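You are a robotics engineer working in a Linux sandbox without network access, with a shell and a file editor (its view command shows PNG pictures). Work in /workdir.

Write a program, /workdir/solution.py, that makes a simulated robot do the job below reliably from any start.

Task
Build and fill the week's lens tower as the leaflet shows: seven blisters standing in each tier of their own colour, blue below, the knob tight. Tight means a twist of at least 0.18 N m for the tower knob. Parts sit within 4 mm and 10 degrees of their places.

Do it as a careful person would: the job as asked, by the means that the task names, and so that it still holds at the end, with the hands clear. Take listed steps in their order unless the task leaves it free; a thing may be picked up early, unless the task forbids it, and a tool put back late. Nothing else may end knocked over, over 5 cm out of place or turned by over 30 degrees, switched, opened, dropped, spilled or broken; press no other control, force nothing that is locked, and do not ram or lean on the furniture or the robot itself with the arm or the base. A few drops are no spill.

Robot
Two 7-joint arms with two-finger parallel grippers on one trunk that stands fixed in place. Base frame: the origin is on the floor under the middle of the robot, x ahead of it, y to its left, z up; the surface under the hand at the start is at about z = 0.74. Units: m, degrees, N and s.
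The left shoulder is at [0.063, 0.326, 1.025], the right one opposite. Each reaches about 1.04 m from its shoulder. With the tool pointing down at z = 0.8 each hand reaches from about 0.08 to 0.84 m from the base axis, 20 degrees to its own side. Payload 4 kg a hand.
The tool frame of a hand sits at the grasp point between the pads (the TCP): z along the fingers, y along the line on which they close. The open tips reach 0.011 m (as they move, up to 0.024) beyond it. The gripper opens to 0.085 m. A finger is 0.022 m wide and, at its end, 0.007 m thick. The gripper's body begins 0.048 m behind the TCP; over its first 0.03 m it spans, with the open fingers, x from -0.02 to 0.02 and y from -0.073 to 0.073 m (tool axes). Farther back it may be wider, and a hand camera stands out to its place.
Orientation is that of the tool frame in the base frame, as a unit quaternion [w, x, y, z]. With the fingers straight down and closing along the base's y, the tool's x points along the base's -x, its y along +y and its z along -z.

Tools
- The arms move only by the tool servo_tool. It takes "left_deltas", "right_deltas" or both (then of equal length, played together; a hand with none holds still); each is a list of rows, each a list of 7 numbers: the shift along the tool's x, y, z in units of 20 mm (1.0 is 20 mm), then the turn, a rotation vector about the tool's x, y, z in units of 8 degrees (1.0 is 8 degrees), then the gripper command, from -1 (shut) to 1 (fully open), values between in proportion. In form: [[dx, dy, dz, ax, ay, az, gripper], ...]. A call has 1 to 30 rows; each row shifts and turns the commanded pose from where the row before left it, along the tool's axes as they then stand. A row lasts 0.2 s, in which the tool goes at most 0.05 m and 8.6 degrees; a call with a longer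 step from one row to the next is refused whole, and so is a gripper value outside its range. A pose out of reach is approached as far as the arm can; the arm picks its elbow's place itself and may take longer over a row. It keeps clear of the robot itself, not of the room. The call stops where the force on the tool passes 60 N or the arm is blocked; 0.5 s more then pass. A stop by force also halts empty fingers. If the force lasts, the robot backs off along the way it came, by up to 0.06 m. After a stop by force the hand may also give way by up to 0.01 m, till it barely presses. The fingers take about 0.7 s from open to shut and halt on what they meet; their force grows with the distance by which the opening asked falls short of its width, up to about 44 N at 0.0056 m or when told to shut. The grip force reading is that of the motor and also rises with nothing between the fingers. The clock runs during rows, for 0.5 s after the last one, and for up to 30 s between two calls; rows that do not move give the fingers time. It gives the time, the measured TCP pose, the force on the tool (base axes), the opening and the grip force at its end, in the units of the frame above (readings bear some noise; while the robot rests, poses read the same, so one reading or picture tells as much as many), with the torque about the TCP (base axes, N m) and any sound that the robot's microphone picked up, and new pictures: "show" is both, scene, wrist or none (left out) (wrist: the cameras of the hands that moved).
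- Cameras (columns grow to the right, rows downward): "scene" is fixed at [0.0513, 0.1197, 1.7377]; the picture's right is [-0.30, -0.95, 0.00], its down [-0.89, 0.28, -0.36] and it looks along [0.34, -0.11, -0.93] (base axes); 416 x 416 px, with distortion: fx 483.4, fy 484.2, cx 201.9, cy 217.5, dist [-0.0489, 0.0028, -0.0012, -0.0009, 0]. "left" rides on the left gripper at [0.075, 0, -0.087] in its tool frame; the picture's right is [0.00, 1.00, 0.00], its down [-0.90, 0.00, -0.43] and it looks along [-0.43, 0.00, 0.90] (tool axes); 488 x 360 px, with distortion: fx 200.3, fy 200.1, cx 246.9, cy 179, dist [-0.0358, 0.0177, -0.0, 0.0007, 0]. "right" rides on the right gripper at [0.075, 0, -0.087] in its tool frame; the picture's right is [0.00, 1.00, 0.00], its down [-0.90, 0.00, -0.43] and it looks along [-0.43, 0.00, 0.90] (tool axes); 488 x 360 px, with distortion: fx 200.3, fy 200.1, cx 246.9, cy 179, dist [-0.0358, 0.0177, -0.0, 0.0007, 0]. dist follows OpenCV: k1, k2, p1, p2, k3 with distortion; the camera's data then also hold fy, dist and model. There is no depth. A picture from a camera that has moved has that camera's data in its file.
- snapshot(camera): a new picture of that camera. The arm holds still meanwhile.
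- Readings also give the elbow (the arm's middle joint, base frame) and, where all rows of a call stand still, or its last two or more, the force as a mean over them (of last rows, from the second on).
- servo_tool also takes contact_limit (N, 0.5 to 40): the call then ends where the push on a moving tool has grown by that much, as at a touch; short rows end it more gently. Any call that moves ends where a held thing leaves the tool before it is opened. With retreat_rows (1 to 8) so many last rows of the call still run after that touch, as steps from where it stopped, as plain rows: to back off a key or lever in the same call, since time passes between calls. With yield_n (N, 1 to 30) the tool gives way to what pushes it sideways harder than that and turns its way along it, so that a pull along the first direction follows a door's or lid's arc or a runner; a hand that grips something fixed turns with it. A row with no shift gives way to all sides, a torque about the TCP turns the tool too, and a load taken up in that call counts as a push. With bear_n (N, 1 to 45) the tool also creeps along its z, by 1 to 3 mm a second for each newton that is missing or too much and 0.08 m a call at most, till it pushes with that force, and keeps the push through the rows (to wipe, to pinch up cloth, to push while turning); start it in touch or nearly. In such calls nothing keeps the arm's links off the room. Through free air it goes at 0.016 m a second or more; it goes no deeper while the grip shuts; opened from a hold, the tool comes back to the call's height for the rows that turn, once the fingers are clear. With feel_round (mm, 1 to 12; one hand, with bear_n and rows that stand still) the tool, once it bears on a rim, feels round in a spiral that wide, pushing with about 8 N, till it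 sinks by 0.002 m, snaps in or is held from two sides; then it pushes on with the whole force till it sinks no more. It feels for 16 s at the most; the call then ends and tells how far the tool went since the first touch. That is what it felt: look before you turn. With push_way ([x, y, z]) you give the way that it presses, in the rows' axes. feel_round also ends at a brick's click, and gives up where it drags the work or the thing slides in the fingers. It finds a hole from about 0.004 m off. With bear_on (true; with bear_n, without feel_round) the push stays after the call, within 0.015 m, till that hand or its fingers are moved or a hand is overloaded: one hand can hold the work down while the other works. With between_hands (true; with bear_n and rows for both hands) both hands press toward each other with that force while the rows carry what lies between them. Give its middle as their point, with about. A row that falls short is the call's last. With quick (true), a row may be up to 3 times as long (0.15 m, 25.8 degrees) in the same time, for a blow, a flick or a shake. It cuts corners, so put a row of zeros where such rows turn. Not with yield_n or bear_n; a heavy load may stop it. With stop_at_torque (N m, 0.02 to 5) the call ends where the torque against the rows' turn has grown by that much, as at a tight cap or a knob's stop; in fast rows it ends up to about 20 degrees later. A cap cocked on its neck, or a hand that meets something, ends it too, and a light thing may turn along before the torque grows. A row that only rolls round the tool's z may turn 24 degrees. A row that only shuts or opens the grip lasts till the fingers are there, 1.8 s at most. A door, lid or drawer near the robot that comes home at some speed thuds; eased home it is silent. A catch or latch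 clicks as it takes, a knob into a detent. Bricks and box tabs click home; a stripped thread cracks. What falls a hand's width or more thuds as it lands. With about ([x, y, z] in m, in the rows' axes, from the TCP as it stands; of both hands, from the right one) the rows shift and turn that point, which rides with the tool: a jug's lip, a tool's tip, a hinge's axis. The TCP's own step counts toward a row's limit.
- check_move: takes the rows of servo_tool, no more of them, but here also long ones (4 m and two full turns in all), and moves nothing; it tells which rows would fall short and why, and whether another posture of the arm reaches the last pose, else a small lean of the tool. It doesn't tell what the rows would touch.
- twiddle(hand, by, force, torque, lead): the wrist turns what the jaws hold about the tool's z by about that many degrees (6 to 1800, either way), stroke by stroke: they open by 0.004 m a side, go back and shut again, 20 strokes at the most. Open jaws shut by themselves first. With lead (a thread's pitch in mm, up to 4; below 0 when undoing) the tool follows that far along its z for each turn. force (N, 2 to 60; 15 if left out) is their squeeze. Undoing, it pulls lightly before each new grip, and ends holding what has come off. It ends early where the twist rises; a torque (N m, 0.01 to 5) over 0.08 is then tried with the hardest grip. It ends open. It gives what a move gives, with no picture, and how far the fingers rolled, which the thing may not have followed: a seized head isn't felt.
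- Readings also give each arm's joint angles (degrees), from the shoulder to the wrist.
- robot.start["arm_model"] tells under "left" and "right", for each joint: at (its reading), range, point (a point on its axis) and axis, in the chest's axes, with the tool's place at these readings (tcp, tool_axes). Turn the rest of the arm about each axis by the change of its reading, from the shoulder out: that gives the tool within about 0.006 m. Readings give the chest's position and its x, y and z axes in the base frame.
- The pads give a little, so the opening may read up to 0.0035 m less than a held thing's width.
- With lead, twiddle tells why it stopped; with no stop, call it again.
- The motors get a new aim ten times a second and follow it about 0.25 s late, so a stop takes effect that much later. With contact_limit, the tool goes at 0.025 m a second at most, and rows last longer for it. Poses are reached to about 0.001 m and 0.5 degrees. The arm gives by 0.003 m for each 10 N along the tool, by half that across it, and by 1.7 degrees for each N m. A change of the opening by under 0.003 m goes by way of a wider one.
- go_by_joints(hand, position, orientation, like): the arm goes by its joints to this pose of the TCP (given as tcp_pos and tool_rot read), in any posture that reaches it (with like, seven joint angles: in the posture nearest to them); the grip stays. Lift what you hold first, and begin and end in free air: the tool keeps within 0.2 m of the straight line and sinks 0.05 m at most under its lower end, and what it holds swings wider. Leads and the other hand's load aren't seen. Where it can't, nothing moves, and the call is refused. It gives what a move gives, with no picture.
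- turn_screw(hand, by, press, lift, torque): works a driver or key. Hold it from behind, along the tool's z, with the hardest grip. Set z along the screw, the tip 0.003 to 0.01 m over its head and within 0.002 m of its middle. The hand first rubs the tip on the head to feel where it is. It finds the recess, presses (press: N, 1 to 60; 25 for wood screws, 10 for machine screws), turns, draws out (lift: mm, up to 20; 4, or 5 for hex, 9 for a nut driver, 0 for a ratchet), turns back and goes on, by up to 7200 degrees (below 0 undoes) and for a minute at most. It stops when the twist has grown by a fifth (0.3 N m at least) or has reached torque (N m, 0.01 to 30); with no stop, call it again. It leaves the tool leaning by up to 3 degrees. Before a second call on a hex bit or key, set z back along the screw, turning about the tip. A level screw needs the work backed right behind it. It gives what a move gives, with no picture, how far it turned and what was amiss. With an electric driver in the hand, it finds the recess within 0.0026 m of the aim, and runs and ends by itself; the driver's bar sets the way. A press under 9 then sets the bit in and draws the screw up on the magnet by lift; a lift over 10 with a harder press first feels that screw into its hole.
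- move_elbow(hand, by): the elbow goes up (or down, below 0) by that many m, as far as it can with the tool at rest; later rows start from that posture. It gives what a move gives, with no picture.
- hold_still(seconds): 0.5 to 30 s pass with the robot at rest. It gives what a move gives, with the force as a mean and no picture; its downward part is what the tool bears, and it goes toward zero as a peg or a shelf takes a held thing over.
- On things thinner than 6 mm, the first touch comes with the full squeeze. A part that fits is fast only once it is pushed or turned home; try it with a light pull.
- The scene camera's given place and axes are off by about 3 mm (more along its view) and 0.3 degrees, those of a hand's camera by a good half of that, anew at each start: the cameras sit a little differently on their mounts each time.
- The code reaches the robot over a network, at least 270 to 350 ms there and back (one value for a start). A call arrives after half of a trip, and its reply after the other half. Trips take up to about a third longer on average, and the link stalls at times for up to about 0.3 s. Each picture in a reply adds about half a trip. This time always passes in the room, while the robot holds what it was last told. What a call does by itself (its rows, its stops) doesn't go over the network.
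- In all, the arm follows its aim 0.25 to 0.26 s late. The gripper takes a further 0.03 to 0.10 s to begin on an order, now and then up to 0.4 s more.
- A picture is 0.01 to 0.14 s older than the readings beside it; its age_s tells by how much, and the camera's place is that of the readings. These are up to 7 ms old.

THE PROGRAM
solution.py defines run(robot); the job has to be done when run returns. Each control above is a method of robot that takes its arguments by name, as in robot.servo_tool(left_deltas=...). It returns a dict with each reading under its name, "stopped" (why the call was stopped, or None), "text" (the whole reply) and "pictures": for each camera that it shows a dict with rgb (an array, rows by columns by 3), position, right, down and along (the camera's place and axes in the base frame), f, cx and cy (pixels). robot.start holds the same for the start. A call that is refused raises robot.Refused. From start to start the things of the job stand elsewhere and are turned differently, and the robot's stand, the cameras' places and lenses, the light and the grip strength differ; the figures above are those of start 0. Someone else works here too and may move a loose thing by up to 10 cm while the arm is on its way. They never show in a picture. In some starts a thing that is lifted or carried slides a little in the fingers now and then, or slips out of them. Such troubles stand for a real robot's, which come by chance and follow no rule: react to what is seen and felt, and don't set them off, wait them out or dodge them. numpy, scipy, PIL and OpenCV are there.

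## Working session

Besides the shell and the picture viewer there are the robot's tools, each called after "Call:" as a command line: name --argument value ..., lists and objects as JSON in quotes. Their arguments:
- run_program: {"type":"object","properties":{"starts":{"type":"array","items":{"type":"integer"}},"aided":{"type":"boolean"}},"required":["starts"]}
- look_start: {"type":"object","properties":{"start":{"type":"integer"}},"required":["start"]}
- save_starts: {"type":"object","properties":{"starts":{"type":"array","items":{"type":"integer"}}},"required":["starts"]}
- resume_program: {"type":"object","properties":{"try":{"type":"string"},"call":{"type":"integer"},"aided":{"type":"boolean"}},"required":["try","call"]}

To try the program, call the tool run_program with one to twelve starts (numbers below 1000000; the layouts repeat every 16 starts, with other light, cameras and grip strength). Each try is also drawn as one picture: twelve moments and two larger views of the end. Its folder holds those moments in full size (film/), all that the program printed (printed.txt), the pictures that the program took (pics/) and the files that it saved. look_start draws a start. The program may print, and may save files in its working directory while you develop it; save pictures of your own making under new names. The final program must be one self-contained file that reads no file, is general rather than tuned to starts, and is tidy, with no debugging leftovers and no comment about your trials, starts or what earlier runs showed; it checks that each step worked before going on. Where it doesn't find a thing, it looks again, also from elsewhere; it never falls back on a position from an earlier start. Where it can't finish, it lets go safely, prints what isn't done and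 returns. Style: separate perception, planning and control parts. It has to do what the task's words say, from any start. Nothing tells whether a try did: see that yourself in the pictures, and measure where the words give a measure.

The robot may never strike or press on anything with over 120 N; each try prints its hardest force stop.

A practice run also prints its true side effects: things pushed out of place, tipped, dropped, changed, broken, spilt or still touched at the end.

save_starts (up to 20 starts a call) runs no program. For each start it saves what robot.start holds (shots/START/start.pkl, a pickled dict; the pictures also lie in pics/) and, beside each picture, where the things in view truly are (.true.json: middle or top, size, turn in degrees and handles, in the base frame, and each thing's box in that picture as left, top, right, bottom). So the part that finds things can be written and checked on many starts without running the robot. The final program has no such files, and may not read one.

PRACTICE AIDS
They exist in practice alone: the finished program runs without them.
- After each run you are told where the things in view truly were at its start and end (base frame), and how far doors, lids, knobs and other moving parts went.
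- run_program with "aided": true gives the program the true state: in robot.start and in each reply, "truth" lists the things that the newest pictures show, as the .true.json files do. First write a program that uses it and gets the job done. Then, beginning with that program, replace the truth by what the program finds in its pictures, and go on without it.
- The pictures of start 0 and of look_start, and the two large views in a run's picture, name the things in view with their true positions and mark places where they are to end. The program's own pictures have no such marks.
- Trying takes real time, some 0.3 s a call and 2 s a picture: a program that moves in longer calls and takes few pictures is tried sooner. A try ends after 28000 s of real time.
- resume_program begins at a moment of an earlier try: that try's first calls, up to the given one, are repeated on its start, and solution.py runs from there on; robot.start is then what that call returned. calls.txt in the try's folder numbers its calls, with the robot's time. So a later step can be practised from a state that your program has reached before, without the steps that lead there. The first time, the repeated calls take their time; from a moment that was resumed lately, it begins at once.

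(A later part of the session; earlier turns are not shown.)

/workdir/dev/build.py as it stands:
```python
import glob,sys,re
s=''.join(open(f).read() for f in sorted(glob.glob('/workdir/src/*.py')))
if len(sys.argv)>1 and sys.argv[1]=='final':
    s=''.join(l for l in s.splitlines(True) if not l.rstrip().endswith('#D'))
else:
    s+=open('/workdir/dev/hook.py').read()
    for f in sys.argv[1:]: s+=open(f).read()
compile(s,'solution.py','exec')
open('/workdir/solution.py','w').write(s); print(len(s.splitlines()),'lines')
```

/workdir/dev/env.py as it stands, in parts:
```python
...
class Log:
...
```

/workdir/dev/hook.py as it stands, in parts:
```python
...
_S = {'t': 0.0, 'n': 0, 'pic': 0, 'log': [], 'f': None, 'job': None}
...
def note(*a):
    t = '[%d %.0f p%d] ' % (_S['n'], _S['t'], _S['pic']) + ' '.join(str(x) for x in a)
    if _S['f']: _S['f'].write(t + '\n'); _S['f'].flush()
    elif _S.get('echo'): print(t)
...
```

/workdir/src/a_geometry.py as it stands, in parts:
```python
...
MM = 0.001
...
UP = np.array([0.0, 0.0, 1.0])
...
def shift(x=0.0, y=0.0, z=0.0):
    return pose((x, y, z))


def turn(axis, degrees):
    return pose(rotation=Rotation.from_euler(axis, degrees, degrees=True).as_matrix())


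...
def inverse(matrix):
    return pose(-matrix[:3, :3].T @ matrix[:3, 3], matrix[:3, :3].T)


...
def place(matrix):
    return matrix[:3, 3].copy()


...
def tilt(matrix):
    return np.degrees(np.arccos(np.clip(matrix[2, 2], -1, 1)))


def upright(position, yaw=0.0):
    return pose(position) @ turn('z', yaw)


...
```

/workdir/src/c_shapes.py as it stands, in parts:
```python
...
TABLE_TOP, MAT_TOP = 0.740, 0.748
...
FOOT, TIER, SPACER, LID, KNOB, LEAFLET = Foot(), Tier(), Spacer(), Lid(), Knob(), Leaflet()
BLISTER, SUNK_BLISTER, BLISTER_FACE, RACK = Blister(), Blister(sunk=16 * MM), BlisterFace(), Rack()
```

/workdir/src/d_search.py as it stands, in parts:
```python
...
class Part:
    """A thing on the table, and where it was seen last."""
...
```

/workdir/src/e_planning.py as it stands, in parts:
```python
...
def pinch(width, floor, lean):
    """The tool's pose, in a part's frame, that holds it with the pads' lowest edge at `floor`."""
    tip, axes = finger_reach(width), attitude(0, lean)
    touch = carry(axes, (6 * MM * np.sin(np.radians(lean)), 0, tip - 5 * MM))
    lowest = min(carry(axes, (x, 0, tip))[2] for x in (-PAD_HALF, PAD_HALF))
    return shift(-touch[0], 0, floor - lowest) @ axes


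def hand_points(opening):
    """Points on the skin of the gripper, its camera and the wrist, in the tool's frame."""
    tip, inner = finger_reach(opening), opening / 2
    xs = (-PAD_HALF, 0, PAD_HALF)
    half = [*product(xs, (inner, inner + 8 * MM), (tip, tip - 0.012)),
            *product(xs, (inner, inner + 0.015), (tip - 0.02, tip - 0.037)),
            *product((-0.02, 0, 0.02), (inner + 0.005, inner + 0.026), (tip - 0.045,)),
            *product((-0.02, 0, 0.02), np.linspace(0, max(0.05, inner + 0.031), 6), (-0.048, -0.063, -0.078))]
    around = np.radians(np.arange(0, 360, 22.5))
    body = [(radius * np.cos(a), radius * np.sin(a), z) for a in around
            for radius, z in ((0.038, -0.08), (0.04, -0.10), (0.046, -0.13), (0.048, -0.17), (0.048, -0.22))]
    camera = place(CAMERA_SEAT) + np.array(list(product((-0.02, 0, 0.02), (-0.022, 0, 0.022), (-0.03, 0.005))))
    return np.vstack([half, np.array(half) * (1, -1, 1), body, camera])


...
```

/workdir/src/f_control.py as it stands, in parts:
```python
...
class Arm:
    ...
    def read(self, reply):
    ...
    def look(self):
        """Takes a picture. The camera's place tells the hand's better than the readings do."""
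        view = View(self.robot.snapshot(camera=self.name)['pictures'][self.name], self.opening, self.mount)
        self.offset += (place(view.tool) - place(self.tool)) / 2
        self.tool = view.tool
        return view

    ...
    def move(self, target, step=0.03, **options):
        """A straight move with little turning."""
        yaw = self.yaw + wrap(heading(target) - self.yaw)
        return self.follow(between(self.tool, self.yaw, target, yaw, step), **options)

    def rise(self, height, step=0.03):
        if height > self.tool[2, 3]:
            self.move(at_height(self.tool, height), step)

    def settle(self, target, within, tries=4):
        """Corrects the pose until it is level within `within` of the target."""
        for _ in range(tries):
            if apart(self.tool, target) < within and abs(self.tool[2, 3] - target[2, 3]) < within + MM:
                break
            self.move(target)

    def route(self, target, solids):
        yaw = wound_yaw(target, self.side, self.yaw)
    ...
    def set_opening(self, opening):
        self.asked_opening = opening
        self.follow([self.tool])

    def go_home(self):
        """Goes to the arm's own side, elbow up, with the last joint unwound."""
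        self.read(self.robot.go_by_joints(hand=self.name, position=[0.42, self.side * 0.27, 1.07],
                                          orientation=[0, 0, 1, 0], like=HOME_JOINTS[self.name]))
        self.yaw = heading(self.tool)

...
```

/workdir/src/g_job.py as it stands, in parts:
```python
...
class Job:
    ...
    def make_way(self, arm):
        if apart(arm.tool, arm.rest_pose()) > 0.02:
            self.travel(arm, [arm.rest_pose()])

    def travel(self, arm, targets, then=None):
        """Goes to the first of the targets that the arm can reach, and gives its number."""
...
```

```bash
cd /workdir; for s in 7 11 4; do echo "== $s"; tail -9 runs/011_start$s/notes.txt | cut -c1-210; done; for s in 0 2 5; do echo "== $s"; grep -c "TRUE" runs/011_start$s/notes.txt; grep -E "stopped|SOUND" runs/011_start$s/notes.txt | cut -c1-200; done; grep TRUE runs/011_start0/notes.txt | head -20 | cut -c1-120
```

```text
== 7
[102 178 p27]    TRUE hold blue blister [-1.  -0.9  0.4] z 790 {'yaw': 78.0, 'tilt': 0}
[102 178 p27] tower blue tier share 0.79 n 92 moved [-0.  -0.3 -0. ] -0.1
[106 184 p27] engage 1 False from [-2.8 -0. ] at [-0.3 -0.1 12.7] F [-0.7 -0.2 -0.3]
[107 186 p27] seated False [ 0.7  0.3 -0.1] F [ 0.6 -0.4  0.1]
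[113 192 p29] rack blue blister share 1.00 [ 0.4  0.5 -0. ] (374.9 269.7 752.0 y0.2 t0.0)
[120 202 p29] closed 2.3 [-0.5  0.5 -0.7] [-0.4  0.2  0.6]
[122 204 p30]    TRUE hold blue blister [ 0.5 -0.7 -0.2] z 802 {'yaw': 0.0, 'tilt': 0}
[124 210 p30] servo_tool stopped stopped in row 21 (left hand): the held thing left the tool; the commanded pose is now the measured one [0.4302, 0.1278, 0.9798] [0.3593, -0.4601, 1.0593]
[124 210 p30] end cpu 21
== 11
[54 114 p15] recognise Tier 1 score 0.86 share 1.00 (596.6 116.7 748.0 y25.7 t0.0)
[56 119 p15] grip blue tier (601.9 122.0 794.9 y-135.0 t146.0) costs [0.1 0.2 0.2] clear 36.3 [  7.4  63.2   1.   48.4 -27.   91.1 -46.7]
[57 119 p16] recognise Tier 2 score 0.86 share 0.90 (596.4 116.6 748.0 y25.7 t0.0)
[57 119 p16] pregrasp blue tier (array([0.8, 1. ]), '(596.4 116.6 748.0 y25.7 t0.0)')
[61 126 p16] closed 33.5 [ 0.3  0.9 -0.1] [-0.1 -0.2 -0.1]
[63 127 p17]    TRUE hold blue tier [ -3.4  -0.1 -30.6] z 779 {'yaw': -89.0, 'tilt': 0}
[63 127 p17] hold blue tier op 12.4 share 0.10 n 203 [-1.  -1.1 -0.3] [-1.2 -0.5  1.6] in tool [-0.9  0.7  1. ]
[65 129 p17] servo_tool stopped stopped in row 1 (left hand): the held thing left the tool; the commanded pose is now the measured one [0.601, 0.1226, 0.8249] [0.3596, -0.4584, 1.0612]
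[65 129 p17] end cpu 22
== 4
[51 98 p14] recognise Tier 1 score 0.79 share 0.96 (494.4 218.1 748.0 y25.7 t0.0)
[53 103 p14] grip blue tier (494.4 225.5 794.9 y-90.0 t146.0) costs [0.  0.  0.1] clear 44.0 [ -6.6  38.1   3.8 106.6 -47.2  53.1 -45. ]
[54 103 p15] recognise Tier 2 score 0.80 share 0.80 (494.4 218.1 748.0 y25.5 t0.0)
[54 103 p15] pregrasp blue tier (array([0.6, 1. ]), '(494.4 218.1 748.0 y25.5 t0.0)')
[57 109 p15] closed 32.6 [1.  0.1 0.3] [-0.   0.2  0.1]
[59 111 p16]    TRUE hold blue tier [ 0.4 -0.  -0.1] z 778 {'yaw': -90.0, 'tilt': 0}
[59 111 p16] hold blue tier op 32.6 share 0.79 n 199 [-1.2 -0.9 -1.2] [ 0.1 -0.2 -0.2] in tool [-0.4 -0.7  1.7]
[61 115 p16] servo_tool stopped stopped in row 10 (left hand): the held thing left the tool; the commanded pose is now the measured one [0.4937, 0.204, 0.9789] [0.3602, -0.4604, 1.0602]
[61 115 p16] end cpu 19
== 0
49
== 2
57
== 5
56
[63 117 p16]    TRUE hold blue tier [-0.1  0.6  0.6] z 777 {'yaw': -38.0, 'tilt': 0}
[66 122 p17]    TRUE hold blue tier [-0.8  1.2 -0.3] z 933 {'yaw': -89.0, 'tilt': 0}
[84 157 p20]    TRUE hold blue blister [-0.4  1.3  0.3] z 801 {'yaw': 0.0, 'tilt': 0}
[87 162 p21]    TRUE hold blue blister [-0.4  1.1 -0. ] z 824 {'yaw': -24.0, 'tilt': 0}
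[89 165 p22]    TRUE hold blue blister [-0.8  1.2 -0.6] z 791 {'yaw': -25.0, 'tilt': 0}
[106 188 p25]    TRUE hold blue blister [-1.5  1.2  0.4] z 803 {'yaw': 2.0, 'tilt': 0}
[109 194 p26]    TRUE hold blue blister [-0.8  0.5  0.9] z 824 {'yaw': 26.0, 'tilt': 0}
[111 196 p27]    TRUE hold blue blister [0.  0.5 0.8] z 788 {'yaw': 27.0, 'tilt': 0}
[129 220 p30]    TRUE hold blue blister [-0.9  0.6  0.4] z 803 {'yaw': 1.0, 'tilt': 0}
[132 226 p31]    TRUE hold blue blister [ 1.  -0.2  0.4] z 823 {'yaw': 79.0, 'tilt': 0}
[134 229 p32]    TRUE hold blue blister [ 0.3 -0.9  1.1] z 791 {'yaw': 78.0, 'tilt': 0}
[154 255 p35]    TRUE hold blue blister [-1.4  0.7 -0.5] z 802 {'yaw': 0.0, 'tilt': 0}
[157 262 p36]    TRUE hold blue blister [-0.5 -0.5  0.2] z 823 {'yaw': 130.0, 'tilt': 0}
[159 264 p37]    TRUE hold blue blister [-1.4 -1.  -0.1] z 790 {'yaw': 130.0, 'tilt': 0}
[162 268 p38]    TRUE hold blue blister [-0.4 -1.2 -0.5] z 782 {'yaw': 130.0, 'tilt': 0}
[177 290 p41]    TRUE hold blue blister [-0.6  0.7  0.3] z 802 {'yaw': 1.0, 'tilt': 0}
[181 300 p42]    TRUE hold blue blister [-2.1 -0.6  0.4] z 824 {'yaw': -178.0, 'tilt': 0}
[183 303 p43]    TRUE hold blue blister [-2.3 -1.   0.9] z 788 {'yaw': 180.0, 'tilt': 0}
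[201 330 p46]    TRUE hold blue blister [-0.7  0.5 -0.1] z 802 {'yaw': 1.0, 'tilt': 0}
[204 337 p47]    TRUE hold blue blister [-2.8 -1.   0. ] z 823 {'yaw': -129.0, 'tilt': 0}
```

```bash
cd /workdir; python - <<'E'
import cv2,glob,numpy as np
ims=[]
for s in (7,11,4):
    im=cv2.imread(f'runs/011_start{s}/film.png'); ims.append(im[600:])
cv2.imwrite('tmp/a.png',np.vstack(ims))
E
```

```text
(no output)
```

View /workdir/tmp/a.png

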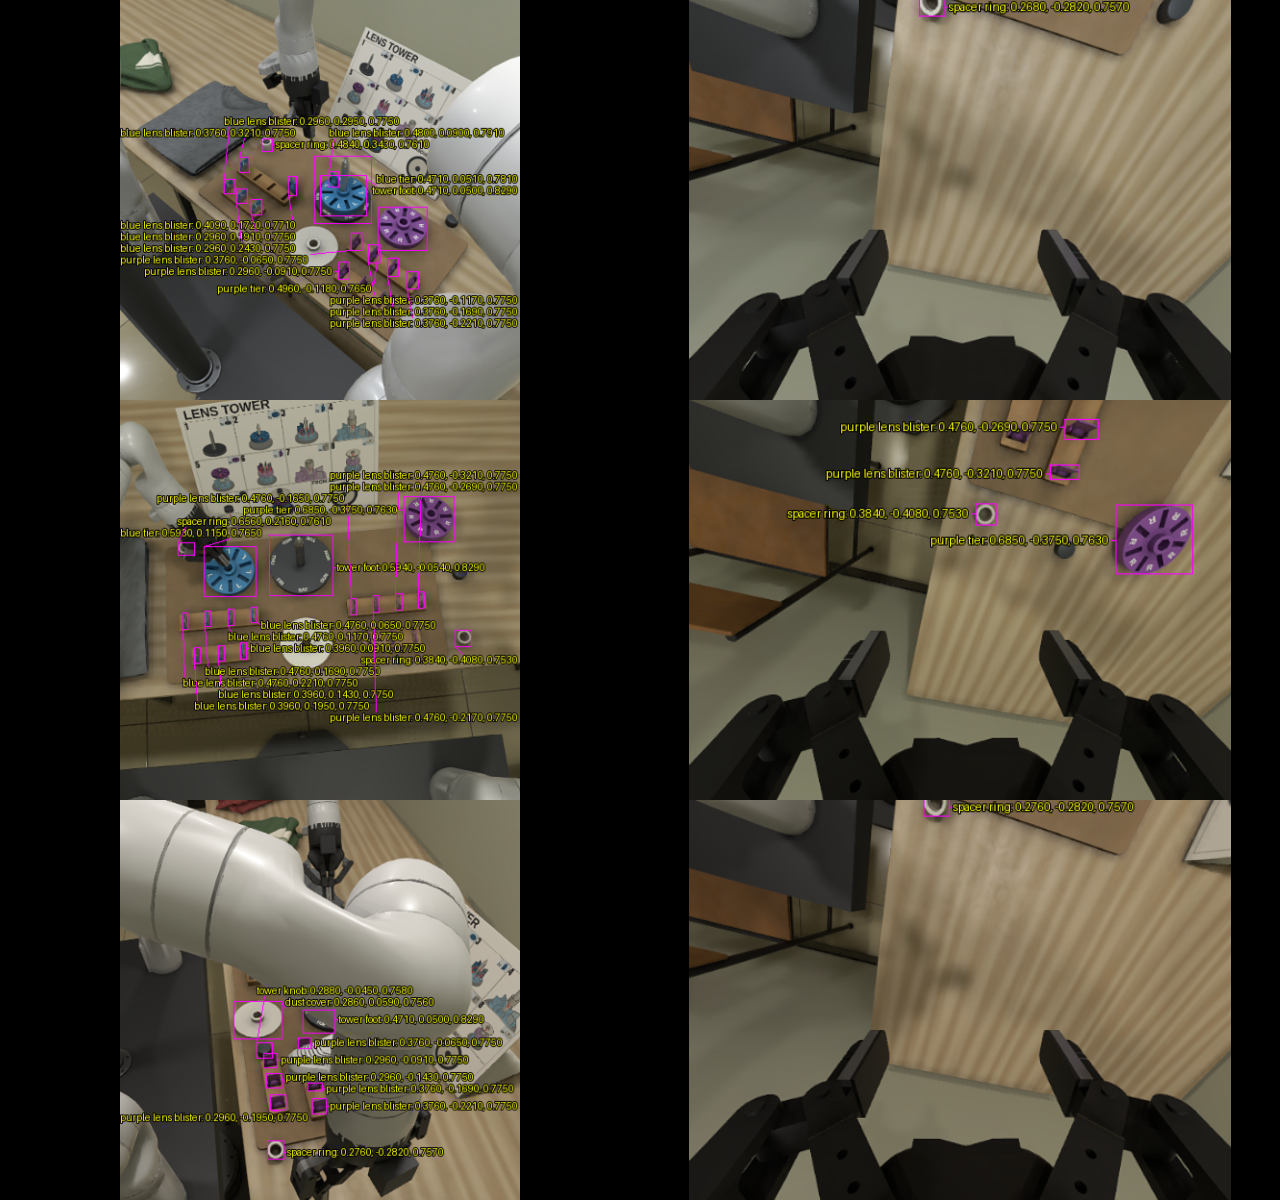

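```bash
cd /workdir; cat > dev/e6.py <<'E'
def _run(robot):
    job = Job(robot); arm = job.left; arm.go_home(); job.right.go_home(); job.make_way(job.right)
    def truth(name):
        rep = robot.snapshot(camera='left'); return [t for t in rep['truth'] if name in t['name']]
    T = robot.start['truth']
    f = [t for t in T if 'foot' in t['name']][0]; F = shift(*f['centre'][:2], MAT_TOP); job.foot = Part('foot', FOOT, 'dark', F)
    todo = [t for t in T if 'blue lens' in t['name']]
    grip = shift(y=BLISTER.plate / 2 - BLISTER.half_depth) @ turn('z', 180) @ pinch(0, 30.5 * MM, 0)
    frame = lambda t: upright(np.array(t['centre']) - UP * 0.023, t['yaw'])
    spot = lambda a, h: F @ turn('z', a) @ shift(0.052, 0, FOOT.height + h)
    t = todo.pop(0)
    for n in range(16):
        P = frame(t); arm.asked_opening = 0.016
        job.travel(arm, [P @ shift(z=0.04) @ grip]); arm.move(P @ grip, 0.01); arm.settle(P @ grip, 0.8 * MM); arm.set_opening(0)
        arm.load, arm.hold = Part('blue blister', BLISTER, 'blue', P), inverse(arm.tool) @ P
        note('LIFT', n); t0 = _S['t']; H = inverse(arm.hold)
        way = [shift(z=0.806 - P[2, 3]) @ P, spot(140, 0.04), spot(140, 0.006), spot(180, 0.006), spot(140, 0.006), spot(100, 0.006), spot(140, 0.006)]
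        if n and P[2, 3] > 0.76: way = way[2:]
        lost = False
        for k, W in enumerate(way):
            st = arm.move(W @ H, 0.015)
            if st or arm.opening < 1.2 * MM: lost = True; note('LOST leg', k, 'after %.1f' % (_S['t'] - t0)); robot.hold_still(seconds=1); break
            arm.look()
        if not lost: arm.move(spot(140, -0.003) @ H, 0.002, contact_limit=2.5)
        here = place(arm.tool @ arm.hold); arm.load = None; arm.set_opening(0.016); arm.rise(arm.tool[2, 3] + 0.04)
        t = min(truth('blue lens'), key=lambda t: np.linalg.norm(np.array(t['centre']) - here))
        if lost: note('landed', t['centre'], t['yaw'], t['tilt'], 'from', here * 1e3)
        if t['tilt'] > 5:
            if not todo: break
            t = todo.pop(0)
E
python dev/build.py dev/e6.py
```

```text
1491 lines
```

Call:
run_program --starts '[4,7,11]' --aided true

```text
start 4: the program ran to its end; ended at 458 s after 357 calls; force stops 15, the hardest at 66 N; side effects: none; picture: runs/012_start4/film.png
truly, at the start (base frame, m): tower foot middle [0.471, 0.05, 0.829], turned -90.0 degrees; blue tier middle [0.496, 0.218, 0.765], turned -90.0 degrees; spacer ring middle [0.557, 0.332, 0.761], turned -113.0 degrees; blue lens blister middle [0.376, 0.165, 0.775], turned 0.0 degrees; blue lens blister middle [0.376, 0.217, 0.775], turned 0.0 degrees; blue lens blister middle [0.376, 0.269, 0.775], turned 0.0 degrees; blue lens blister middle [0.376, 0.321, 0.775], turned 0.0 degrees; blue lens blister middle [0.296, 0.191, 0.775], turned 0.0 degrees; blue lens blister middle [0.296, 0.243, 0.775], turned 0.0 degrees; blue lens blister middle [0.296, 0.295, 0.775], turned 0.0 degrees; purple tier middle [0.496, -0.118, 0.765], turned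 -90.0 degrees; spacer ring middle [0.276, -0.282, 0.757], turned -147.0 degrees; purple lens blister middle [0.376, -0.065, 0.775], turned -180.0 degrees; purple lens blister middle [0.376, -0.117, 0.775], turned -180.0 degrees; purple lens blister middle [0.376, -0.169, 0.775], turned -180.0 degrees; purple lens blister middle [0.376, -0.221, 0.775], turned -180.0 degrees
truly, at the end (base frame, m): tower foot middle [0.472, 0.051, 0.829], turned -90.0 degrees; blue tier middle [0.496, 0.218, 0.765], turned -90.0 degrees; blue lens blister middle [0.432, 0.084, 0.787], turned 140.0 degrees; blue lens blister middle [0.376, 0.217, 0.775], turned 0.0 degrees; purple tier middle [0.497, -0.118, 0.765], turned -90.0 degrees; spacer ring middle [0.276, -0.282, 0.757], turned -147.0 degrees; purple lens blister middle [0.376, -0.065, 0.775], turned -180.0 degrees; purple lens blister middle [0.377, -0.117, 0.775], turned -180.0 degrees; purple lens blister middle [0.377, -0.169, 0.775], turned -180.0 degrees; purple lens blister middle [0.377, -0.221, 0.775], turned -180.0 degrees; purple lens blister middle [0.296, -0.091, 0.775], turned -180.0 degrees; purple lens blister middle [0.297, -0.143, 0.775], turned -180.0 degrees; purple lens blister middle [0.297, -0.195, 0.775], turned -180.0 degrees; dust cover middle [0.286, 0.059, 0.756], turned 83.0 degrees; tower knob middle [0.288, -0.045, 0.758], turned -27.0 degrees; brown work board middle [0.406, 0.05, 0.752], turned -90.0 degrees

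start 7: the program ran to its end; ended at 454 s after 352 calls; force stops 11, the hardest at 67 N; side effects: none; picture: runs/012_start7/film.png
truly, at the start (base frame, m): tower foot middle [0.471, 0.05, 0.829], turned -90.0 degrees; blue tier middle [0.511, 0.227, 0.765], turned -70.0 degrees; spacer ring middle [0.484, 0.343, 0.761], turned 141.0 degrees; blue lens blister middle [0.376, 0.165, 0.775], turned 0.0 degrees; blue lens blister middle [0.376, 0.217, 0.775], turned 0.0 degrees; blue lens blister middle [0.376, 0.269, 0.775], turned 0.0 degrees; blue lens blister middle [0.376, 0.321, 0.775], turned 0.0 degrees; blue lens blister middle [0.296, 0.191, 0.775], turned 0.0 degrees; blue lens blister middle [0.296, 0.243, 0.775], turned 0.0 degrees; blue lens blister middle [0.296, 0.295, 0.775], turned 0.0 degrees; purple tier middle [0.496, -0.118, 0.765], turned -90.0 degrees; spacer ring middle [0.268, -0.282, 0.757], turned -19.0 degrees; purple lens blister middle [0.376, -0.065, 0.775], turned 180.0 degrees; purple lens blister middle [0.376, -0.117, 0.775], turned 180.0 degrees; purple lens blister middle [0.376, -0.169, 0.775], turned 180.0 degrees; purple lens blister middle [0.376, -0.221, 0.775], turned 180.0 degrees
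truly, at the end (base frame, m): tower foot middle [0.472, 0.051, 0.829], turned -90.0 degrees; blue tier middle [0.511, 0.227, 0.765], turned -70.0 degrees; spacer ring middle [0.484, 0.343, 0.761], turned 141.0 degrees; blue lens blister middle [0.386, 0.097, 0.752], turned -121.0 degrees; blue lens blister middle [0.39, -0.001, 0.757], turned 143.0 degrees; blue lens blister middle [0.423, 0.043, 0.768], turned 155.0 degrees; blue lens blister middle [0.437, 0.083, 0.787], turned 140.0 degrees; blue lens blister middle [0.296, 0.191, 0.775], turned 0.0 degrees; blue lens blister middle [0.296, 0.243, 0.775], turned 0.0 degrees; blue lens blister middle [0.296, 0.295, 0.775], turned 0.0 degrees; purple tier middle [0.496, -0.118, 0.765], turned -90.0 degrees; spacer ring middle [0.268, -0.282, 0.757], turned -20.0 degrees; purple lens blister middle [0.376, -0.065, 0.775], turned -180.0 degrees; purple lens blister middle [0.376, -0.117, 0.775], turned -180.0 degrees; purple lens blister middle [0.376, -0.169, 0.775], turned -180.0 degrees; purple lens blister middle [0.376, -0.221, 0.775], turned -180.0 degrees

start 11: the program ran to its end; ended at 410 s after 344 calls; force stops 0; side effects: none; picture: runs/012_start11/film.png
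truly, at the start (base frame, m): tower foot middle [0.594, -0.054, 0.829], turned 13.0 degrees; blue tier middle [0.596, 0.118, 0.765], turned -90.0 degrees; spacer ring middle [0.656, 0.216, 0.761], turned -172.0 degrees; blue lens blister middle [0.476, 0.065, 0.775], turned 0.0 degrees; blue lens blister middle [0.476, 0.117, 0.775], turned 0.0 degrees; blue lens blister middle [0.476, 0.169, 0.775], turned 0.0 degrees; blue lens blister middle [0.476, 0.221, 0.775], turned 0.0 degrees; blue lens blister middle [0.396, 0.091, 0.775], turned 0.0 degrees; blue lens blister middle [0.396, 0.143, 0.775], turned 0.0 degrees; blue lens blister middle [0.396, 0.195, 0.775], turned 0.0 degrees; purple tier middle [0.685, -0.375, 0.763], turned -156.0 degrees; spacer ring middle [0.384, -0.408, 0.753], turned -123.0 degrees; purple lens blister middle [0.476, -0.165, 0.775], turned -180.0 degrees; purple lens blister middle [0.476, -0.217, 0.775], turned -180.0 degrees; purple lens blister middle [0.476, -0.269, 0.775], turned -180.0 degrees; purple lens blister middle [0.476, -0.321, 0.775], turned -180.0 degrees
truly, at the end (base frame, m): tower foot middle [0.594, -0.058, 0.829], turned 14.0 degrees; blue tier middle [0.596, 0.118, 0.765], turned -90.0 degrees; spacer ring middle [0.656, 0.216, 0.761], turned -173.0 degrees; blue lens blister middle [0.555, -0.02, 0.787], turned 140.0 degrees; blue lens blister middle [0.476, 0.117, 0.775], turned 0.0 degrees; blue lens blister middle [0.476, 0.169, 0.775], turned 0.0 degrees; blue lens blister middle [0.476, 0.221, 0.775], turned 0.0 degrees; blue lens blister middle [0.396, 0.091, 0.775], turned 0.0 degrees; blue lens blister middle [0.396, 0.143, 0.775], turned 0.0 degrees; blue lens blister middle [0.396, 0.195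, 0.775], turned 0.0 degrees; purple tier middle [0.686, -0.376, 0.763], turned -156.0 degrees; spacer ring middle [0.384, -0.408, 0.753], turned -123.0 degrees; purple lens blister middle [0.476, -0.165, 0.775], turned 180.0 degrees; purple lens blister middle [0.476, -0.217, 0.775], turned 180.0 degrees; purple lens blister middle [0.476, -0.269, 0.775], turned 180.0 degrees; purple lens blister middle [0.476, -0.321, 0.775], turned 180.0 degrees
```

```bash
cd /workdir; cat > tmp/s1.py <<'E'
import sys,re,numpy as np
for f in sys.argv[1:]:
    print('==',f); prev=None
    for l in open(f'/workdir/runs/{f}/notes.txt'):
        m=re.search(r'TRUE hold (.*?) \[(.*?)\].*tilt.: (\d+)',l)
        if m:
            v=np.array([*map(float,m[2].split()),float(m[3])])
            if prev is not None and (np.abs(v-prev)>[2.2,2.2,1.8,1.5]).any(): print('   change',l.split(']')[0],prev,v)
            prev=v if prev is None or (np.abs(v-prev)>[2.2,2.2,1.8,1.5]).any() else prev
        elif 'LIFT' in l: prev=np.zeros(4); print(l.split()[-1],end=' ')
        elif re.search('LOST|landed|SOUND|Error|end cpu',l): print(l.strip()[:140])
E
python tmp/s1.py 012_start4 012_start7 012_start11
```

```text
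== 012_start4
0 1    change [37 57 p9 [0. 0. 0. 0.] [-0.9 -3.  -0.1  1. ]
2    change [63 90 p17 [0. 0. 0. 0.] [ 0.7 -2.4  0.2  0. ]
3 4    change [103 140 p27 [0. 0. 0. 0.] [-2.3 -2.1 -0.4  0. ]
5    change [129 172 p35 [0. 0. 0. 0.] [ 0.1 -2.5 -0.   0. ]
6 7    change [169 221 p45 [0. 0. 0. 0.] [-6.  -3.1 -0.9  1. ]
8 9    change [219 284 p60 [0. 0. 0. 0.] [ 1.1 -2.3  0.   0. ]
10    change [241 311 p66 [0. 0. 0. 0.] [ 0.6 -3.4  0.8  0. ]
11 12 13    change [305 392 p83 [0. 0. 0. 0.] [-0.3 -2.5 -0.1  0. ]
14    change [327 419 p89 [0. 0. 0. 0.] [ 0.3 -2.3 -0.2  0. ]
15 [357 457 p98] end cpu 3
== 012_start7
0 1 2    change [62 86 p17 [0. 0. 0. 0.] [ 0.3 -2.3 -0.4  0. ]
3    change [86 115 p24 [0. 0. 0. 0.] [ 0.2 -2.8  1.1  0. ]
4 5    change [126 162 p34 [0. 0. 0. 0.] [-0.2 -0.1 -0.4  2. ]
6 7 8    change [196 247 p54 [0. 0. 0. 0.] [ 1.  -2.4  0.2  1. ]
9 10 11 12    change [280 348 p76 [0. 0. 0. 0.] [-2.  -5.7 -6.6 13. ]
[281 351 p76] LOST leg 2 after 6.3
[285 355 p77] landed [0.433, 0.086, 0.768] 163.0 90 from [429.5  81.7 769.1]
13    change [296 374 p80 [0. 0. 0. 0.] [-2.3  0.   0.4  1. ]
14    change [316 405 p87 [0. 0. 0. 0.] [-2.4  0.1 -0.6  0. ]
15    change [338 437 p95 [0. 0. 0. 0.] [-2.3  0.   0.4  0. ]
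[352 454 p101] end cpu 4
== 012_start11
0 1 2    change [56 89 p16 [0. 0. 0. 0.] [-1.4 -2.4 -0.4  0. ]
3    change [78 114 p22 [0. 0. 0. 0.] [-0.8 -1.7 -0.1  2. ]
4    change [100 138 p28 [0. 0. 0. 0.] [-0.4 -1.5  0.1  2. ]
5    change [122 162 p34 [0. 0. 0. 0.] [-1.4 -2.1  0.   2. ]
6    change [144 186 p40 [0. 0. 0. 0.] [-1.1 -1.4 -0.1  2. ]
7    change [168 213 p47 [0. 0. 0. 0.] [ 0.3 -1.4  0.3  2. ]
8    change [188 236 p52 [0. 0. 0. 0.] [-0.  -1.9  0.1  2. ]
9    change [210 260 p58 [0. 0. 0. 0.] [-0.9 -0.7  0.   3. ]
   change [216 267 p61 [-0.9 -0.7  0.   3. ] [ 0.1 -0.8 -0.   1. ]
10    change [232 284 p64 [0. 0. 0. 0.] [-0.7 -1.1 -0.2  2. ]
11    change [254 308 p70 [0. 0. 0. 0.] [-0.9 -2.3  0.2  4. ]
   change [256 311 p71 [-0.9 -2.3  0.2  4. ] [ 0.1 -0.7 -0.5  2. ]
12 13    change [294 353 p82 [0. 0. 0. 0.] [-0.9 -1.7  0.1  2. ]
14    change [316 377 p88 [0. 0. 0. 0.] [-0.6 -0.5  0.1  2. ]
15 [344 409 p98] end cpu 3
```

```bash
cd /workdir; grep -E "LIFT|stopped" runs/012_start4/notes.txt | head -6 | cut -c1-260; grep -B3 -A3 "LOST" runs/012_start7/notes.txt | cut -c1-250; grep -h TRUE runs/012_start4/notes.txt | sed -n '42,52p' | cut -c1-110
```

```text
[9 21 p0] LIFT 0
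[34 55 p8] servo_tool stopped stopped in row 1 (left hand): the force on the tool passed its limit at 63 N (the readings are from after the stop); the commanded pose is now the measured one [0.4395, 0.0884, 0.8249] [0.3607, -0.4596, 1.0602]
[35 56 p8] LIFT 1
[56 82 p14] servo_tool stopped stopped in row 1 (left hand): the force on the tool passed its limit at 62 N (the readings are from after the stop); the commanded pose is now the measured one [0.439, 0.0859, 0.8241] [0.3613, -0.4597, 1.06]
[57 84 p14] LIFT 2
[78 110 p20] servo_tool stopped stopped in row 1 (left hand): the force on the tool passed its limit at 62 N (the readings are from after the stop); the commanded pose is now the measured one [0.4381, 0.0867, 0.8248] [0.3608, -0.4597, 1.06]
[278 346 p75]    TRUE hold blue blister [-0.1 -0.8 -0.1] z 769 {'yaw': 140.0, 'tilt': 1}
[280 348 p76]    TRUE hold blue blister [-2.  -5.7 -6.6] z 771 {'yaw': 180.0, 'tilt': 13}
[281 351 p76] servo_tool stopped stopped in row 5 (left hand): the held thing left the tool; the commanded pose is now the measured one [0.4346, 0.0828, 0.8298] [0.3605, -0.4598, 1.0599]
[281 351 p76] LOST leg 2 after 6.3
[285 355 p77] landed [0.433, 0.086, 0.768] 163.0 90 from [429.5  81.7 769.1]
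[290 365 p77] LIFT 13
[292 367 p78]    TRUE hold blue blister [ 0.  -0.8  0.1] z 807 {'yaw': 0.0, 'tilt': 0}
[177 232 p49]    TRUE hold blue blister [-5.1 -2.2 -0.8] z 770 {'yaw': 140.0, 'tilt': 1}
[191 249 p51]    TRUE hold blue blister [ 0.  -2.  -0.3] z 769 {'yaw': 140.0, 'tilt': 1}
[193 252 p52]    TRUE hold blue blister [ 0.1 -0.2  0.3] z 770 {'yaw': 180.0, 'tilt': 0}
[195 254 p53]    TRUE hold blue blister [-0.  -1.3 -0.7] z 771 {'yaw': 140.0, 'tilt': 0}
[197 257 p54]    TRUE hold blue blister [ 1.3 -1.5  0. ] z 769 {'yaw': 100.0, 'tilt': 0}
[199 260 p55]    TRUE hold blue blister [ 0.4 -1.5 -0.3] z 770 {'yaw': 140.0, 'tilt': 0}
[213 276 p57]    TRUE hold blue blister [-0.2 -1.9 -0.2] z 769 {'yaw': 140.0, 'tilt': 1}
[215 279 p58]    TRUE hold blue blister [-0.2 -1.3 -0.2] z 770 {'yaw': 180.0, 'tilt': 0}
[217 281 p59]    TRUE hold blue blister [-0.2 -2.   0.1] z 770 {'yaw': 140.0, 'tilt': 0}
[219 284 p60]    TRUE hold blue blister [ 1.1 -2.3  0. ] z 770 {'yaw': 100.0, 'tilt': 0}
[221 287 p61]    TRUE hold blue blister [-0.5 -1.6  0.1] z 770 {'yaw': 139.0, 'tilt': 0}
```

```bash
cd /workdir; cat > tmp/c1.py <<'E'
exec(open('/workdir/dev/env.py').read())
L=Log(sys.argv[1]); h=sys.argv[2]
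for i in range(int(sys.argv[3]),int(sys.argv[4])+1):
    e=L.L[i-1]; r=e.get('reply',{}); a=e['args']; d=a.get(h+'_deltas')
    print(i,e['name'],len(d) if d else '', 'grip %.2f'%d[-1][6] if d else '', {k:v for k,v in a.items() if 'deltas' not in k}, (r.get('stopped') or '')[:50], r.get(h+'_tcp_pos',''), r.get(h+'_ft_force',''), r.get(h+'_opening',''))
E
python tmp/c1.py 012_start4 left 28 36
```

```text
28 check_move 3 grip -0.62 {}    
29 servo_tool 3 grip -0.62 {}  [0.4375, 0.0879, 0.8576] [0.9, -0.7, -0.5] 0.0162
30 servo_tool 4 grip -0.62 {}  [0.439, 0.0879, 0.8249] [-2.5, -0.4, 12.3] 0.0162
31 servo_tool 1 grip -0.62 {}  [0.4389, 0.0876, 0.8247] [-3.9, 1.8, 25.4] 0.0162
32 servo_tool 1 grip -0.62 {}  [0.4391, 0.0876, 0.8247] [-4.3, 4.3, 35.5] 0.0162
33 servo_tool 1 grip -0.62 {}  [0.4389, 0.0876, 0.8247] [-6.0, 5.6, 49.2] 0.0162
34 servo_tool 1 grip -0.62 {} stopped in row 1 (left hand): the force on the too [0.4395, 0.0884, 0.8249] [-0.3, 0.8, 2.0] 0.0162
35 servo_tool 1 grip -1.00 {}  [0.4393, 0.0884, 0.8251] [1.2, -0.3, 2.2] 0.0023
36 servo_tool 1 grip -1.00 {}  [0.4359, 0.0855, 0.8302] [0.4, -0.3, 0.5] 0.0023
```

```bash
cd /workdir; python - <<'E'
def sub(f,a,b,n=1):
    s=open(f).read(); assert s.count(a)>=1,(f,a); open(f,'w').write(s.replace(a,b) if n==0 else s.replace(a,b,n))
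sub('src/e_planning.py',"((0.038, -0.08), (0.04, -0.10), (0.046, -0.13),","((0.046, -0.083), (0.046, -0.095), (0.046, -0.11), (0.046, -0.13),")
sub('src/f_control.py',"""            self.move(target)

""","""            if np.linalg.norm(self.force) > 5:
                break
            self.move(target)

""")
E
cat > dev/e6.py <<'E'
def _run(robot):
    job = Job(robot); arm = job.left; arm.go_home(); job.right.go_home(); job.make_way(job.right)
    def truth(name):
        rep = robot.snapshot(camera='left'); return [t for t in rep['truth'] if name in t['name']]
    T = robot.start['truth']
    f = [t for t in T if 'foot' in t['name']][0]; F = shift(*f['centre'][:2], MAT_TOP); job.foot = Part('foot', FOOT, 'dark', F)
    todo = [t for t in T if 'blue lens' in t['name']][1:]
    grip = shift(y=BLISTER.plate / 2 - BLISTER.half_depth) @ turn('z', 180) @ pinch(0, 30.5 * MM, 0)
    frame = lambda t: upright(np.array(t['centre']) - UP * 0.023, t['yaw'])
    t = todo.pop(0); S = frame(t)
    for n in range(18):
        P = frame(t); arm.asked_opening = 0.016
        job.travel(arm, [P @ shift(z=0.04) @ grip]); arm.look(); arm.move(P @ grip, 0.01); arm.settle(P @ grip, 0.8 * MM); arm.set_opening(0)
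        arm.load, arm.hold = Part('blue blister', BLISTER, 'blue', P), inverse(arm.tool) @ P
        note('LIFT', n); t0 = _S['t']; H = inverse(arm.hold)
        way = [shift(z=0.056) @ P, shift(0.0, 0.13, 0.056) @ P @ turn('z', -60), shift(0, 0.13, 0.05) @ P @ turn('z', -60), shift(z=0.056) @ P, shift(z=0.03) @ P]
        lost = False
        for k, W in enumerate(way):
            st = arm.move(W @ H, 0.015)
            if st or arm.opening < 1.2 * MM: lost = True; note('LOST leg', k, 'after %.1f' % (_S['t'] - t0)); robot.hold_still(seconds=1); break
            arm.look()
        if not lost:
            for k in range(5):
                arm.settle(shift(z=0.022) @ S @ H, 0.5 * MM)
                st = arm.move(S @ H, 0.002, contact_limit=3)
                if place(arm.tool @ arm.hold)[2] < S[2, 3] + 0.009 or arm.opening < 1.2 * MM: break
            if arm.opening < 1.2 * MM: lost = True; note('LOST inserting')
        here = place(arm.tool @ arm.hold); arm.load = None; arm.set_opening(0.016); arm.rise(arm.tool[2, 3] + 0.04)
        t = min(truth('blue lens'), key=lambda t: np.linalg.norm(np.array(t['centre']) - here))
        if lost: note('landed', t['centre'], t['yaw'], t['tilt'], 'from', here * 1e3)
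        if np.linalg.norm(place(frame(t)) - place(S)) > 0.003:
            if not todo: break
            t = todo.pop(0); S = frame(t)
E
python dev/build.py dev/e6.py; sed -i 's/\[2.2,2.2,1.8,1.5\]/[2.8,2.8,1.8,2.5]/g' tmp/s1.py
```

```text
1496 lines
```

Call:
run_program --starts '[4,7,11,1]' --aided true

```text
start 4: the program ran to its end; ended at 533 s after 407 calls; force stops 0; side effects: none; picture: runs/013_start4/film.png
truly, at the start (base frame, m): tower foot middle [0.471, 0.05, 0.829], turned -90.0 degrees; blue tier middle [0.496, 0.218, 0.765], turned -90.0 degrees; spacer ring middle [0.557, 0.332, 0.761], turned -113.0 degrees; blue lens blister middle [0.376, 0.165, 0.775], turned 0.0 degrees; blue lens blister middle [0.376, 0.217, 0.775], turned 0.0 degrees; blue lens blister middle [0.376, 0.269, 0.775], turned 0.0 degrees; blue lens blister middle [0.376, 0.321, 0.775], turned 0.0 degrees; blue lens blister middle [0.296, 0.191, 0.775], turned 0.0 degrees; blue lens blister middle [0.296, 0.243, 0.775], turned 0.0 degrees; blue lens blister middle [0.296, 0.295, 0.775], turned 0.0 degrees; purple tier middle [0.496, -0.118, 0.765], turned -90.0 degrees; spacer ring middle [0.276, -0.282, 0.757], turned -147.0 degrees; purple lens blister middle [0.376, -0.065, 0.775], turned -180.0 degrees; purple lens blister middle [0.376, -0.117, 0.775], turned -180.0 degrees; purple lens blister middle [0.376, -0.169, 0.775], turned -180.0 degrees; purple lens blister middle [0.376, -0.221, 0.775], turned -180.0 degrees
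truly, at the end (base frame, m): tower foot middle [0.471, 0.05, 0.829], turned -90.0 degrees; blue tier middle [0.496, 0.218, 0.765], turned -90.0 degrees; blue lens blister middle [0.376, 0.165, 0.775], turned 0.0 degrees; blue lens blister middle [0.376, 0.218, 0.775], turned 0.0 degrees; blue lens blister middle [0.376, 0.269, 0.775], turned 0.0 degrees; blue lens blister middle [0.376, 0.321, 0.775], turned 0.0 degrees; blue lens blister middle [0.296, 0.295, 0.775], turned 0.0 degrees; spacer ring middle [0.276, -0.282, 0.757], turned -147.0 degrees; purple lens blister middle [0.376, -0.065, 0.775], turned -180.0 degrees; purple lens blister middle [0.376, -0.169, 0.775], turned -180.0 degrees; purple lens blister middle [0.376, -0.221, 0.775], turned -180.0 degrees; purple lens blister middle [0.296, -0.091, 0.775], turned -180.0 degrees; purple lens blister middle [0.296, -0.143, 0.775], turned -180.0 degrees; purple lens blister middle [0.296, -0.195, 0.775], turned -180.0 degrees; dust cover middle [0.286, 0.059, 0.756], turned 83.0 degrees; tower knob middle [0.288, -0.045, 0.758], turned -27.0 degrees

start 7: the program ran to its end; ended at 528 s after 415 calls; force stops 0; side effects: none; picture: runs/013_start7/film.png
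truly, at the start (base frame, m): tower foot middle [0.471, 0.05, 0.829], turned -90.0 degrees; blue tier middle [0.511, 0.227, 0.765], turned -70.0 degrees; spacer ring middle [0.484, 0.343, 0.761], turned 141.0 degrees; blue lens blister middle [0.376, 0.165, 0.775], turned 0.0 degrees; blue lens blister middle [0.376, 0.217, 0.775], turned 0.0 degrees; blue lens blister middle [0.376, 0.269, 0.775], turned 0.0 degrees; blue lens blister middle [0.376, 0.321, 0.775], turned 0.0 degrees; blue lens blister middle [0.296, 0.191, 0.775], turned 0.0 degrees; blue lens blister middle [0.296, 0.243, 0.775], turned 0.0 degrees; blue lens blister middle [0.296, 0.295, 0.775], turned 0.0 degrees; purple tier middle [0.496, -0.118, 0.765], turned -90.0 degrees; spacer ring middle [0.268, -0.282, 0.757], turned -19.0 degrees; purple lens blister middle [0.376, -0.065, 0.775], turned 180.0 degrees; purple lens blister middle [0.376, -0.117, 0.775], turned 180.0 degrees; purple lens blister middle [0.376, -0.169, 0.775], turned 180.0 degrees; purple lens blister middle [0.376, -0.221, 0.775], turned 180.0 degrees
truly, at the end (base frame, m): tower foot middle [0.471, 0.05, 0.829], turned -90.0 degrees; blue tier middle [0.511, 0.227, 0.765], turned -70.0 degrees; spacer ring middle [0.484, 0.343, 0.761], turned 141.0 degrees; blue lens blister middle [0.376, 0.165, 0.775], turned 0.0 degrees; blue lens blister middle [0.376, 0.216, 0.775], turned 0.0 degrees; blue lens blister middle [0.376, 0.269, 0.775], turned 0.0 degrees; blue lens blister middle [0.376, 0.321, 0.775], turned 0.0 degrees; blue lens blister middle [0.296, 0.191, 0.775], turned 0.0 degrees; blue lens blister middle [0.296, 0.243, 0.775], turned 0.0 degrees; blue lens blister middle [0.296, 0.295, 0.775],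 turned 0.0 degrees; purple tier middle [0.496, -0.118, 0.765], turned -90.0 degrees; spacer ring middle [0.268, -0.282, 0.757], turned -19.0 degrees; purple lens blister middle [0.376, -0.065, 0.775], turned 180.0 degrees; purple lens blister middle [0.376, -0.117, 0.775], turned 180.0 degrees; purple lens blister middle [0.376, -0.169, 0.775], turned 180.0 degrees; purple lens blister middle [0.376, -0.221, 0.775], turned 180.0 degrees

start 11: the program ran to its end; ended at 483 s after 393 calls; force stops 0; side effects: none; picture: runs/013_start11/film.png
truly, at the start (base frame, m): tower foot middle [0.594, -0.054, 0.829], turned 13.0 degrees; blue tier middle [0.596, 0.118, 0.765], turned -90.0 degrees; spacer ring middle [0.656, 0.216, 0.761], turned -172.0 degrees; blue lens blister middle [0.476, 0.065, 0.775], turned 0.0 degrees; blue lens blister middle [0.476, 0.117, 0.775], turned 0.0 degrees; blue lens blister middle [0.476, 0.169, 0.775], turned 0.0 degrees; blue lens blister middle [0.476, 0.221, 0.775], turned 0.0 degrees; blue lens blister middle [0.396, 0.091, 0.775], turned 0.0 degrees; blue lens blister middle [0.396, 0.143, 0.775], turned 0.0 degrees; blue lens blister middle [0.396, 0.195, 0.775], turned 0.0 degrees; purple tier middle [0.685, -0.375, 0.763], turned -156.0 degrees; spacer ring middle [0.384, -0.408, 0.753], turned -123.0 degrees; purple lens blister middle [0.476, -0.165, 0.775], turned -180.0 degrees; purple lens blister middle [0.476, -0.217, 0.775], turned -180.0 degrees; purple lens blister middle [0.476, -0.269, 0.775], turned -180.0 degrees; purple lens blister middle [0.476, -0.321, 0.775], turned -180.0 degrees
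truly, at the end (base frame, m): tower foot middle [0.594, -0.054, 0.829], turned 13.0 degrees; blue tier middle [0.596, 0.118, 0.765], turned -90.0 degrees; spacer ring middle [0.656, 0.216, 0.761], turned -172.0 degrees; blue lens blister middle [0.476, 0.065, 0.775], turned 0.0 degrees; blue lens blister middle [0.476, 0.098, 0.768], turned -1.0 degrees; blue lens blister middle [0.463, 0.144, 0.768], turned -41.0 degrees; blue lens blister middle [0.476, 0.221, 0.775], turned 0.0 degrees; blue lens blister middle [0.396, 0.091, 0.775], turned 0.0 degrees; blue lens blister middle [0.396, 0.143, 0.775], turned 0.0 degrees; blue lens blister middle [0.396, 0.195, 0.775], turned 0.0 degrees; purple tier middle [0.685, -0.375, 0.763], turned -156.0 degrees; spacer ring middle [0.384, -0.408, 0.753], turned -123.0 degrees; purple lens blister middle [0.476, -0.165, 0.775], turned -180.0 degrees; purple lens blister middle [0.476, -0.217, 0.775], turned -180.0 degrees; purple lens blister middle [0.476, -0.269, 0.775], turned -180.0 degrees; purple lens blister middle [0.476, -0.321, 0.775], turned -180.0 degrees

start 1: the program ran to its end; ended at 607 s after 493 calls; force stops 0; side effects: none; picture: runs/013_start1/film.png
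truly, at the start (base frame, m): tower foot middle [0.471, 0.05, 0.829], turned -90.0 degrees; blue tier middle [0.496, 0.218, 0.765], turned -90.0 degrees; spacer ring middle [0.531, 0.33, 0.761], turned -90.0 degrees; blue lens blister middle [0.376, 0.165, 0.775], turned 0.0 degrees; blue lens blister middle [0.376, 0.217, 0.775], turned 0.0 degrees; blue lens blister middle [0.376, 0.269, 0.775], turned 0.0 degrees; blue lens blister middle [0.376, 0.321, 0.775], turned 0.0 degrees; blue lens blister middle [0.296, 0.191, 0.775], turned 0.0 degrees; blue lens blister middle [0.296, 0.243, 0.775], turned 0.0 degrees; blue lens blister middle [0.296, 0.295, 0.775], turned 0.0 degrees; purple tier middle [0.474, -0.131, 0.765], turned -95.0 degrees; spacer ring middle [0.473, -0.261, 0.761], turned -20.0 degrees; purple lens blister middle [0.376, -0.065, 0.775], turned 180.0 degrees; purple lens blister middle [0.376, -0.117, 0.775], turned 180.0 degrees; purple lens blister middle [0.376, -0.169, 0.775], turned 180.0 degrees; purple lens blister middle [0.376, -0.221, 0.775], turned 180.0 degrees
truly, at the end (base frame, m): tower foot middle [0.471, 0.05, 0.829], turned -90.0 degrees; blue tier middle [0.496, 0.218, 0.765], turned -90.0 degrees; spacer ring middle [0.531, 0.33, 0.761], turned -90.0 degrees; blue lens blister middle [0.376, 0.165, 0.775], turned 0.0 degrees; blue lens blister middle [0.375, 0.217, 0.775], turned 0.0 degrees; blue lens blister middle [0.376, 0.269, 0.775], turned 0.0 degrees; blue lens blister middle [0.376, 0.321, 0.775], turned 0.0 degrees; blue lens blister middle [0.296, 0.191, 0.775], turned 0.0 degrees; blue lens blister middle [0.296, 0.243, 0.775], turned 0.0 degrees; blue lens blister middle [0.296, 0.295, 0.775], turned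 0.0 degrees; purple tier middle [0.474, -0.131, 0.765], turned -95.0 degrees; spacer ring middle [0.473, -0.261, 0.761], turned -21.0 degrees; purple lens blister middle [0.376, -0.065, 0.775], turned 180.0 degrees; purple lens blister middle [0.376, -0.117, 0.775], turned 180.0 degrees; purple lens blister middle [0.376, -0.169, 0.775], turned 180.0 degrees; purple lens blister middle [0.376, -0.221, 0.775], turned 180.0 degrees
```

```bash
cd /workdir; python tmp/s1.py 013_start4 013_start7 013_start11 013_start1
```

```text
== 013_start4
0 1 2 3 4 5 6 7 8 9 10 11 12 13 14 15 16 17 [407 532 p126] end cpu 4
== 013_start7
0 1 2 3 4 5 6 7 8 9 10 11 12 13 14 15 16 17 [415 527 p126] end cpu 4
== 013_start11
0 1 2 3 4 5 6 7 [166 218 p50] LOST leg 0 after 1.6
[170 222 p51] landed [0.476, 0.098, 0.768] -1.0 90 from [476.6 118.7 808.1]
8 9 10 [226 288 p66] LOST leg 0 after 1.6
[230 292 p67] landed [0.463, 0.144, 0.768] -41.0 90 from [476.7 170.3 808.6]
11 12 13 14 15 16 17 [393 483 p116] end cpu 3
== 013_start1
0 1 2 3 4 5 6 7 8 9 10 11 12 13 14 15 16 17 [493 607 p126] end cpu 4
```

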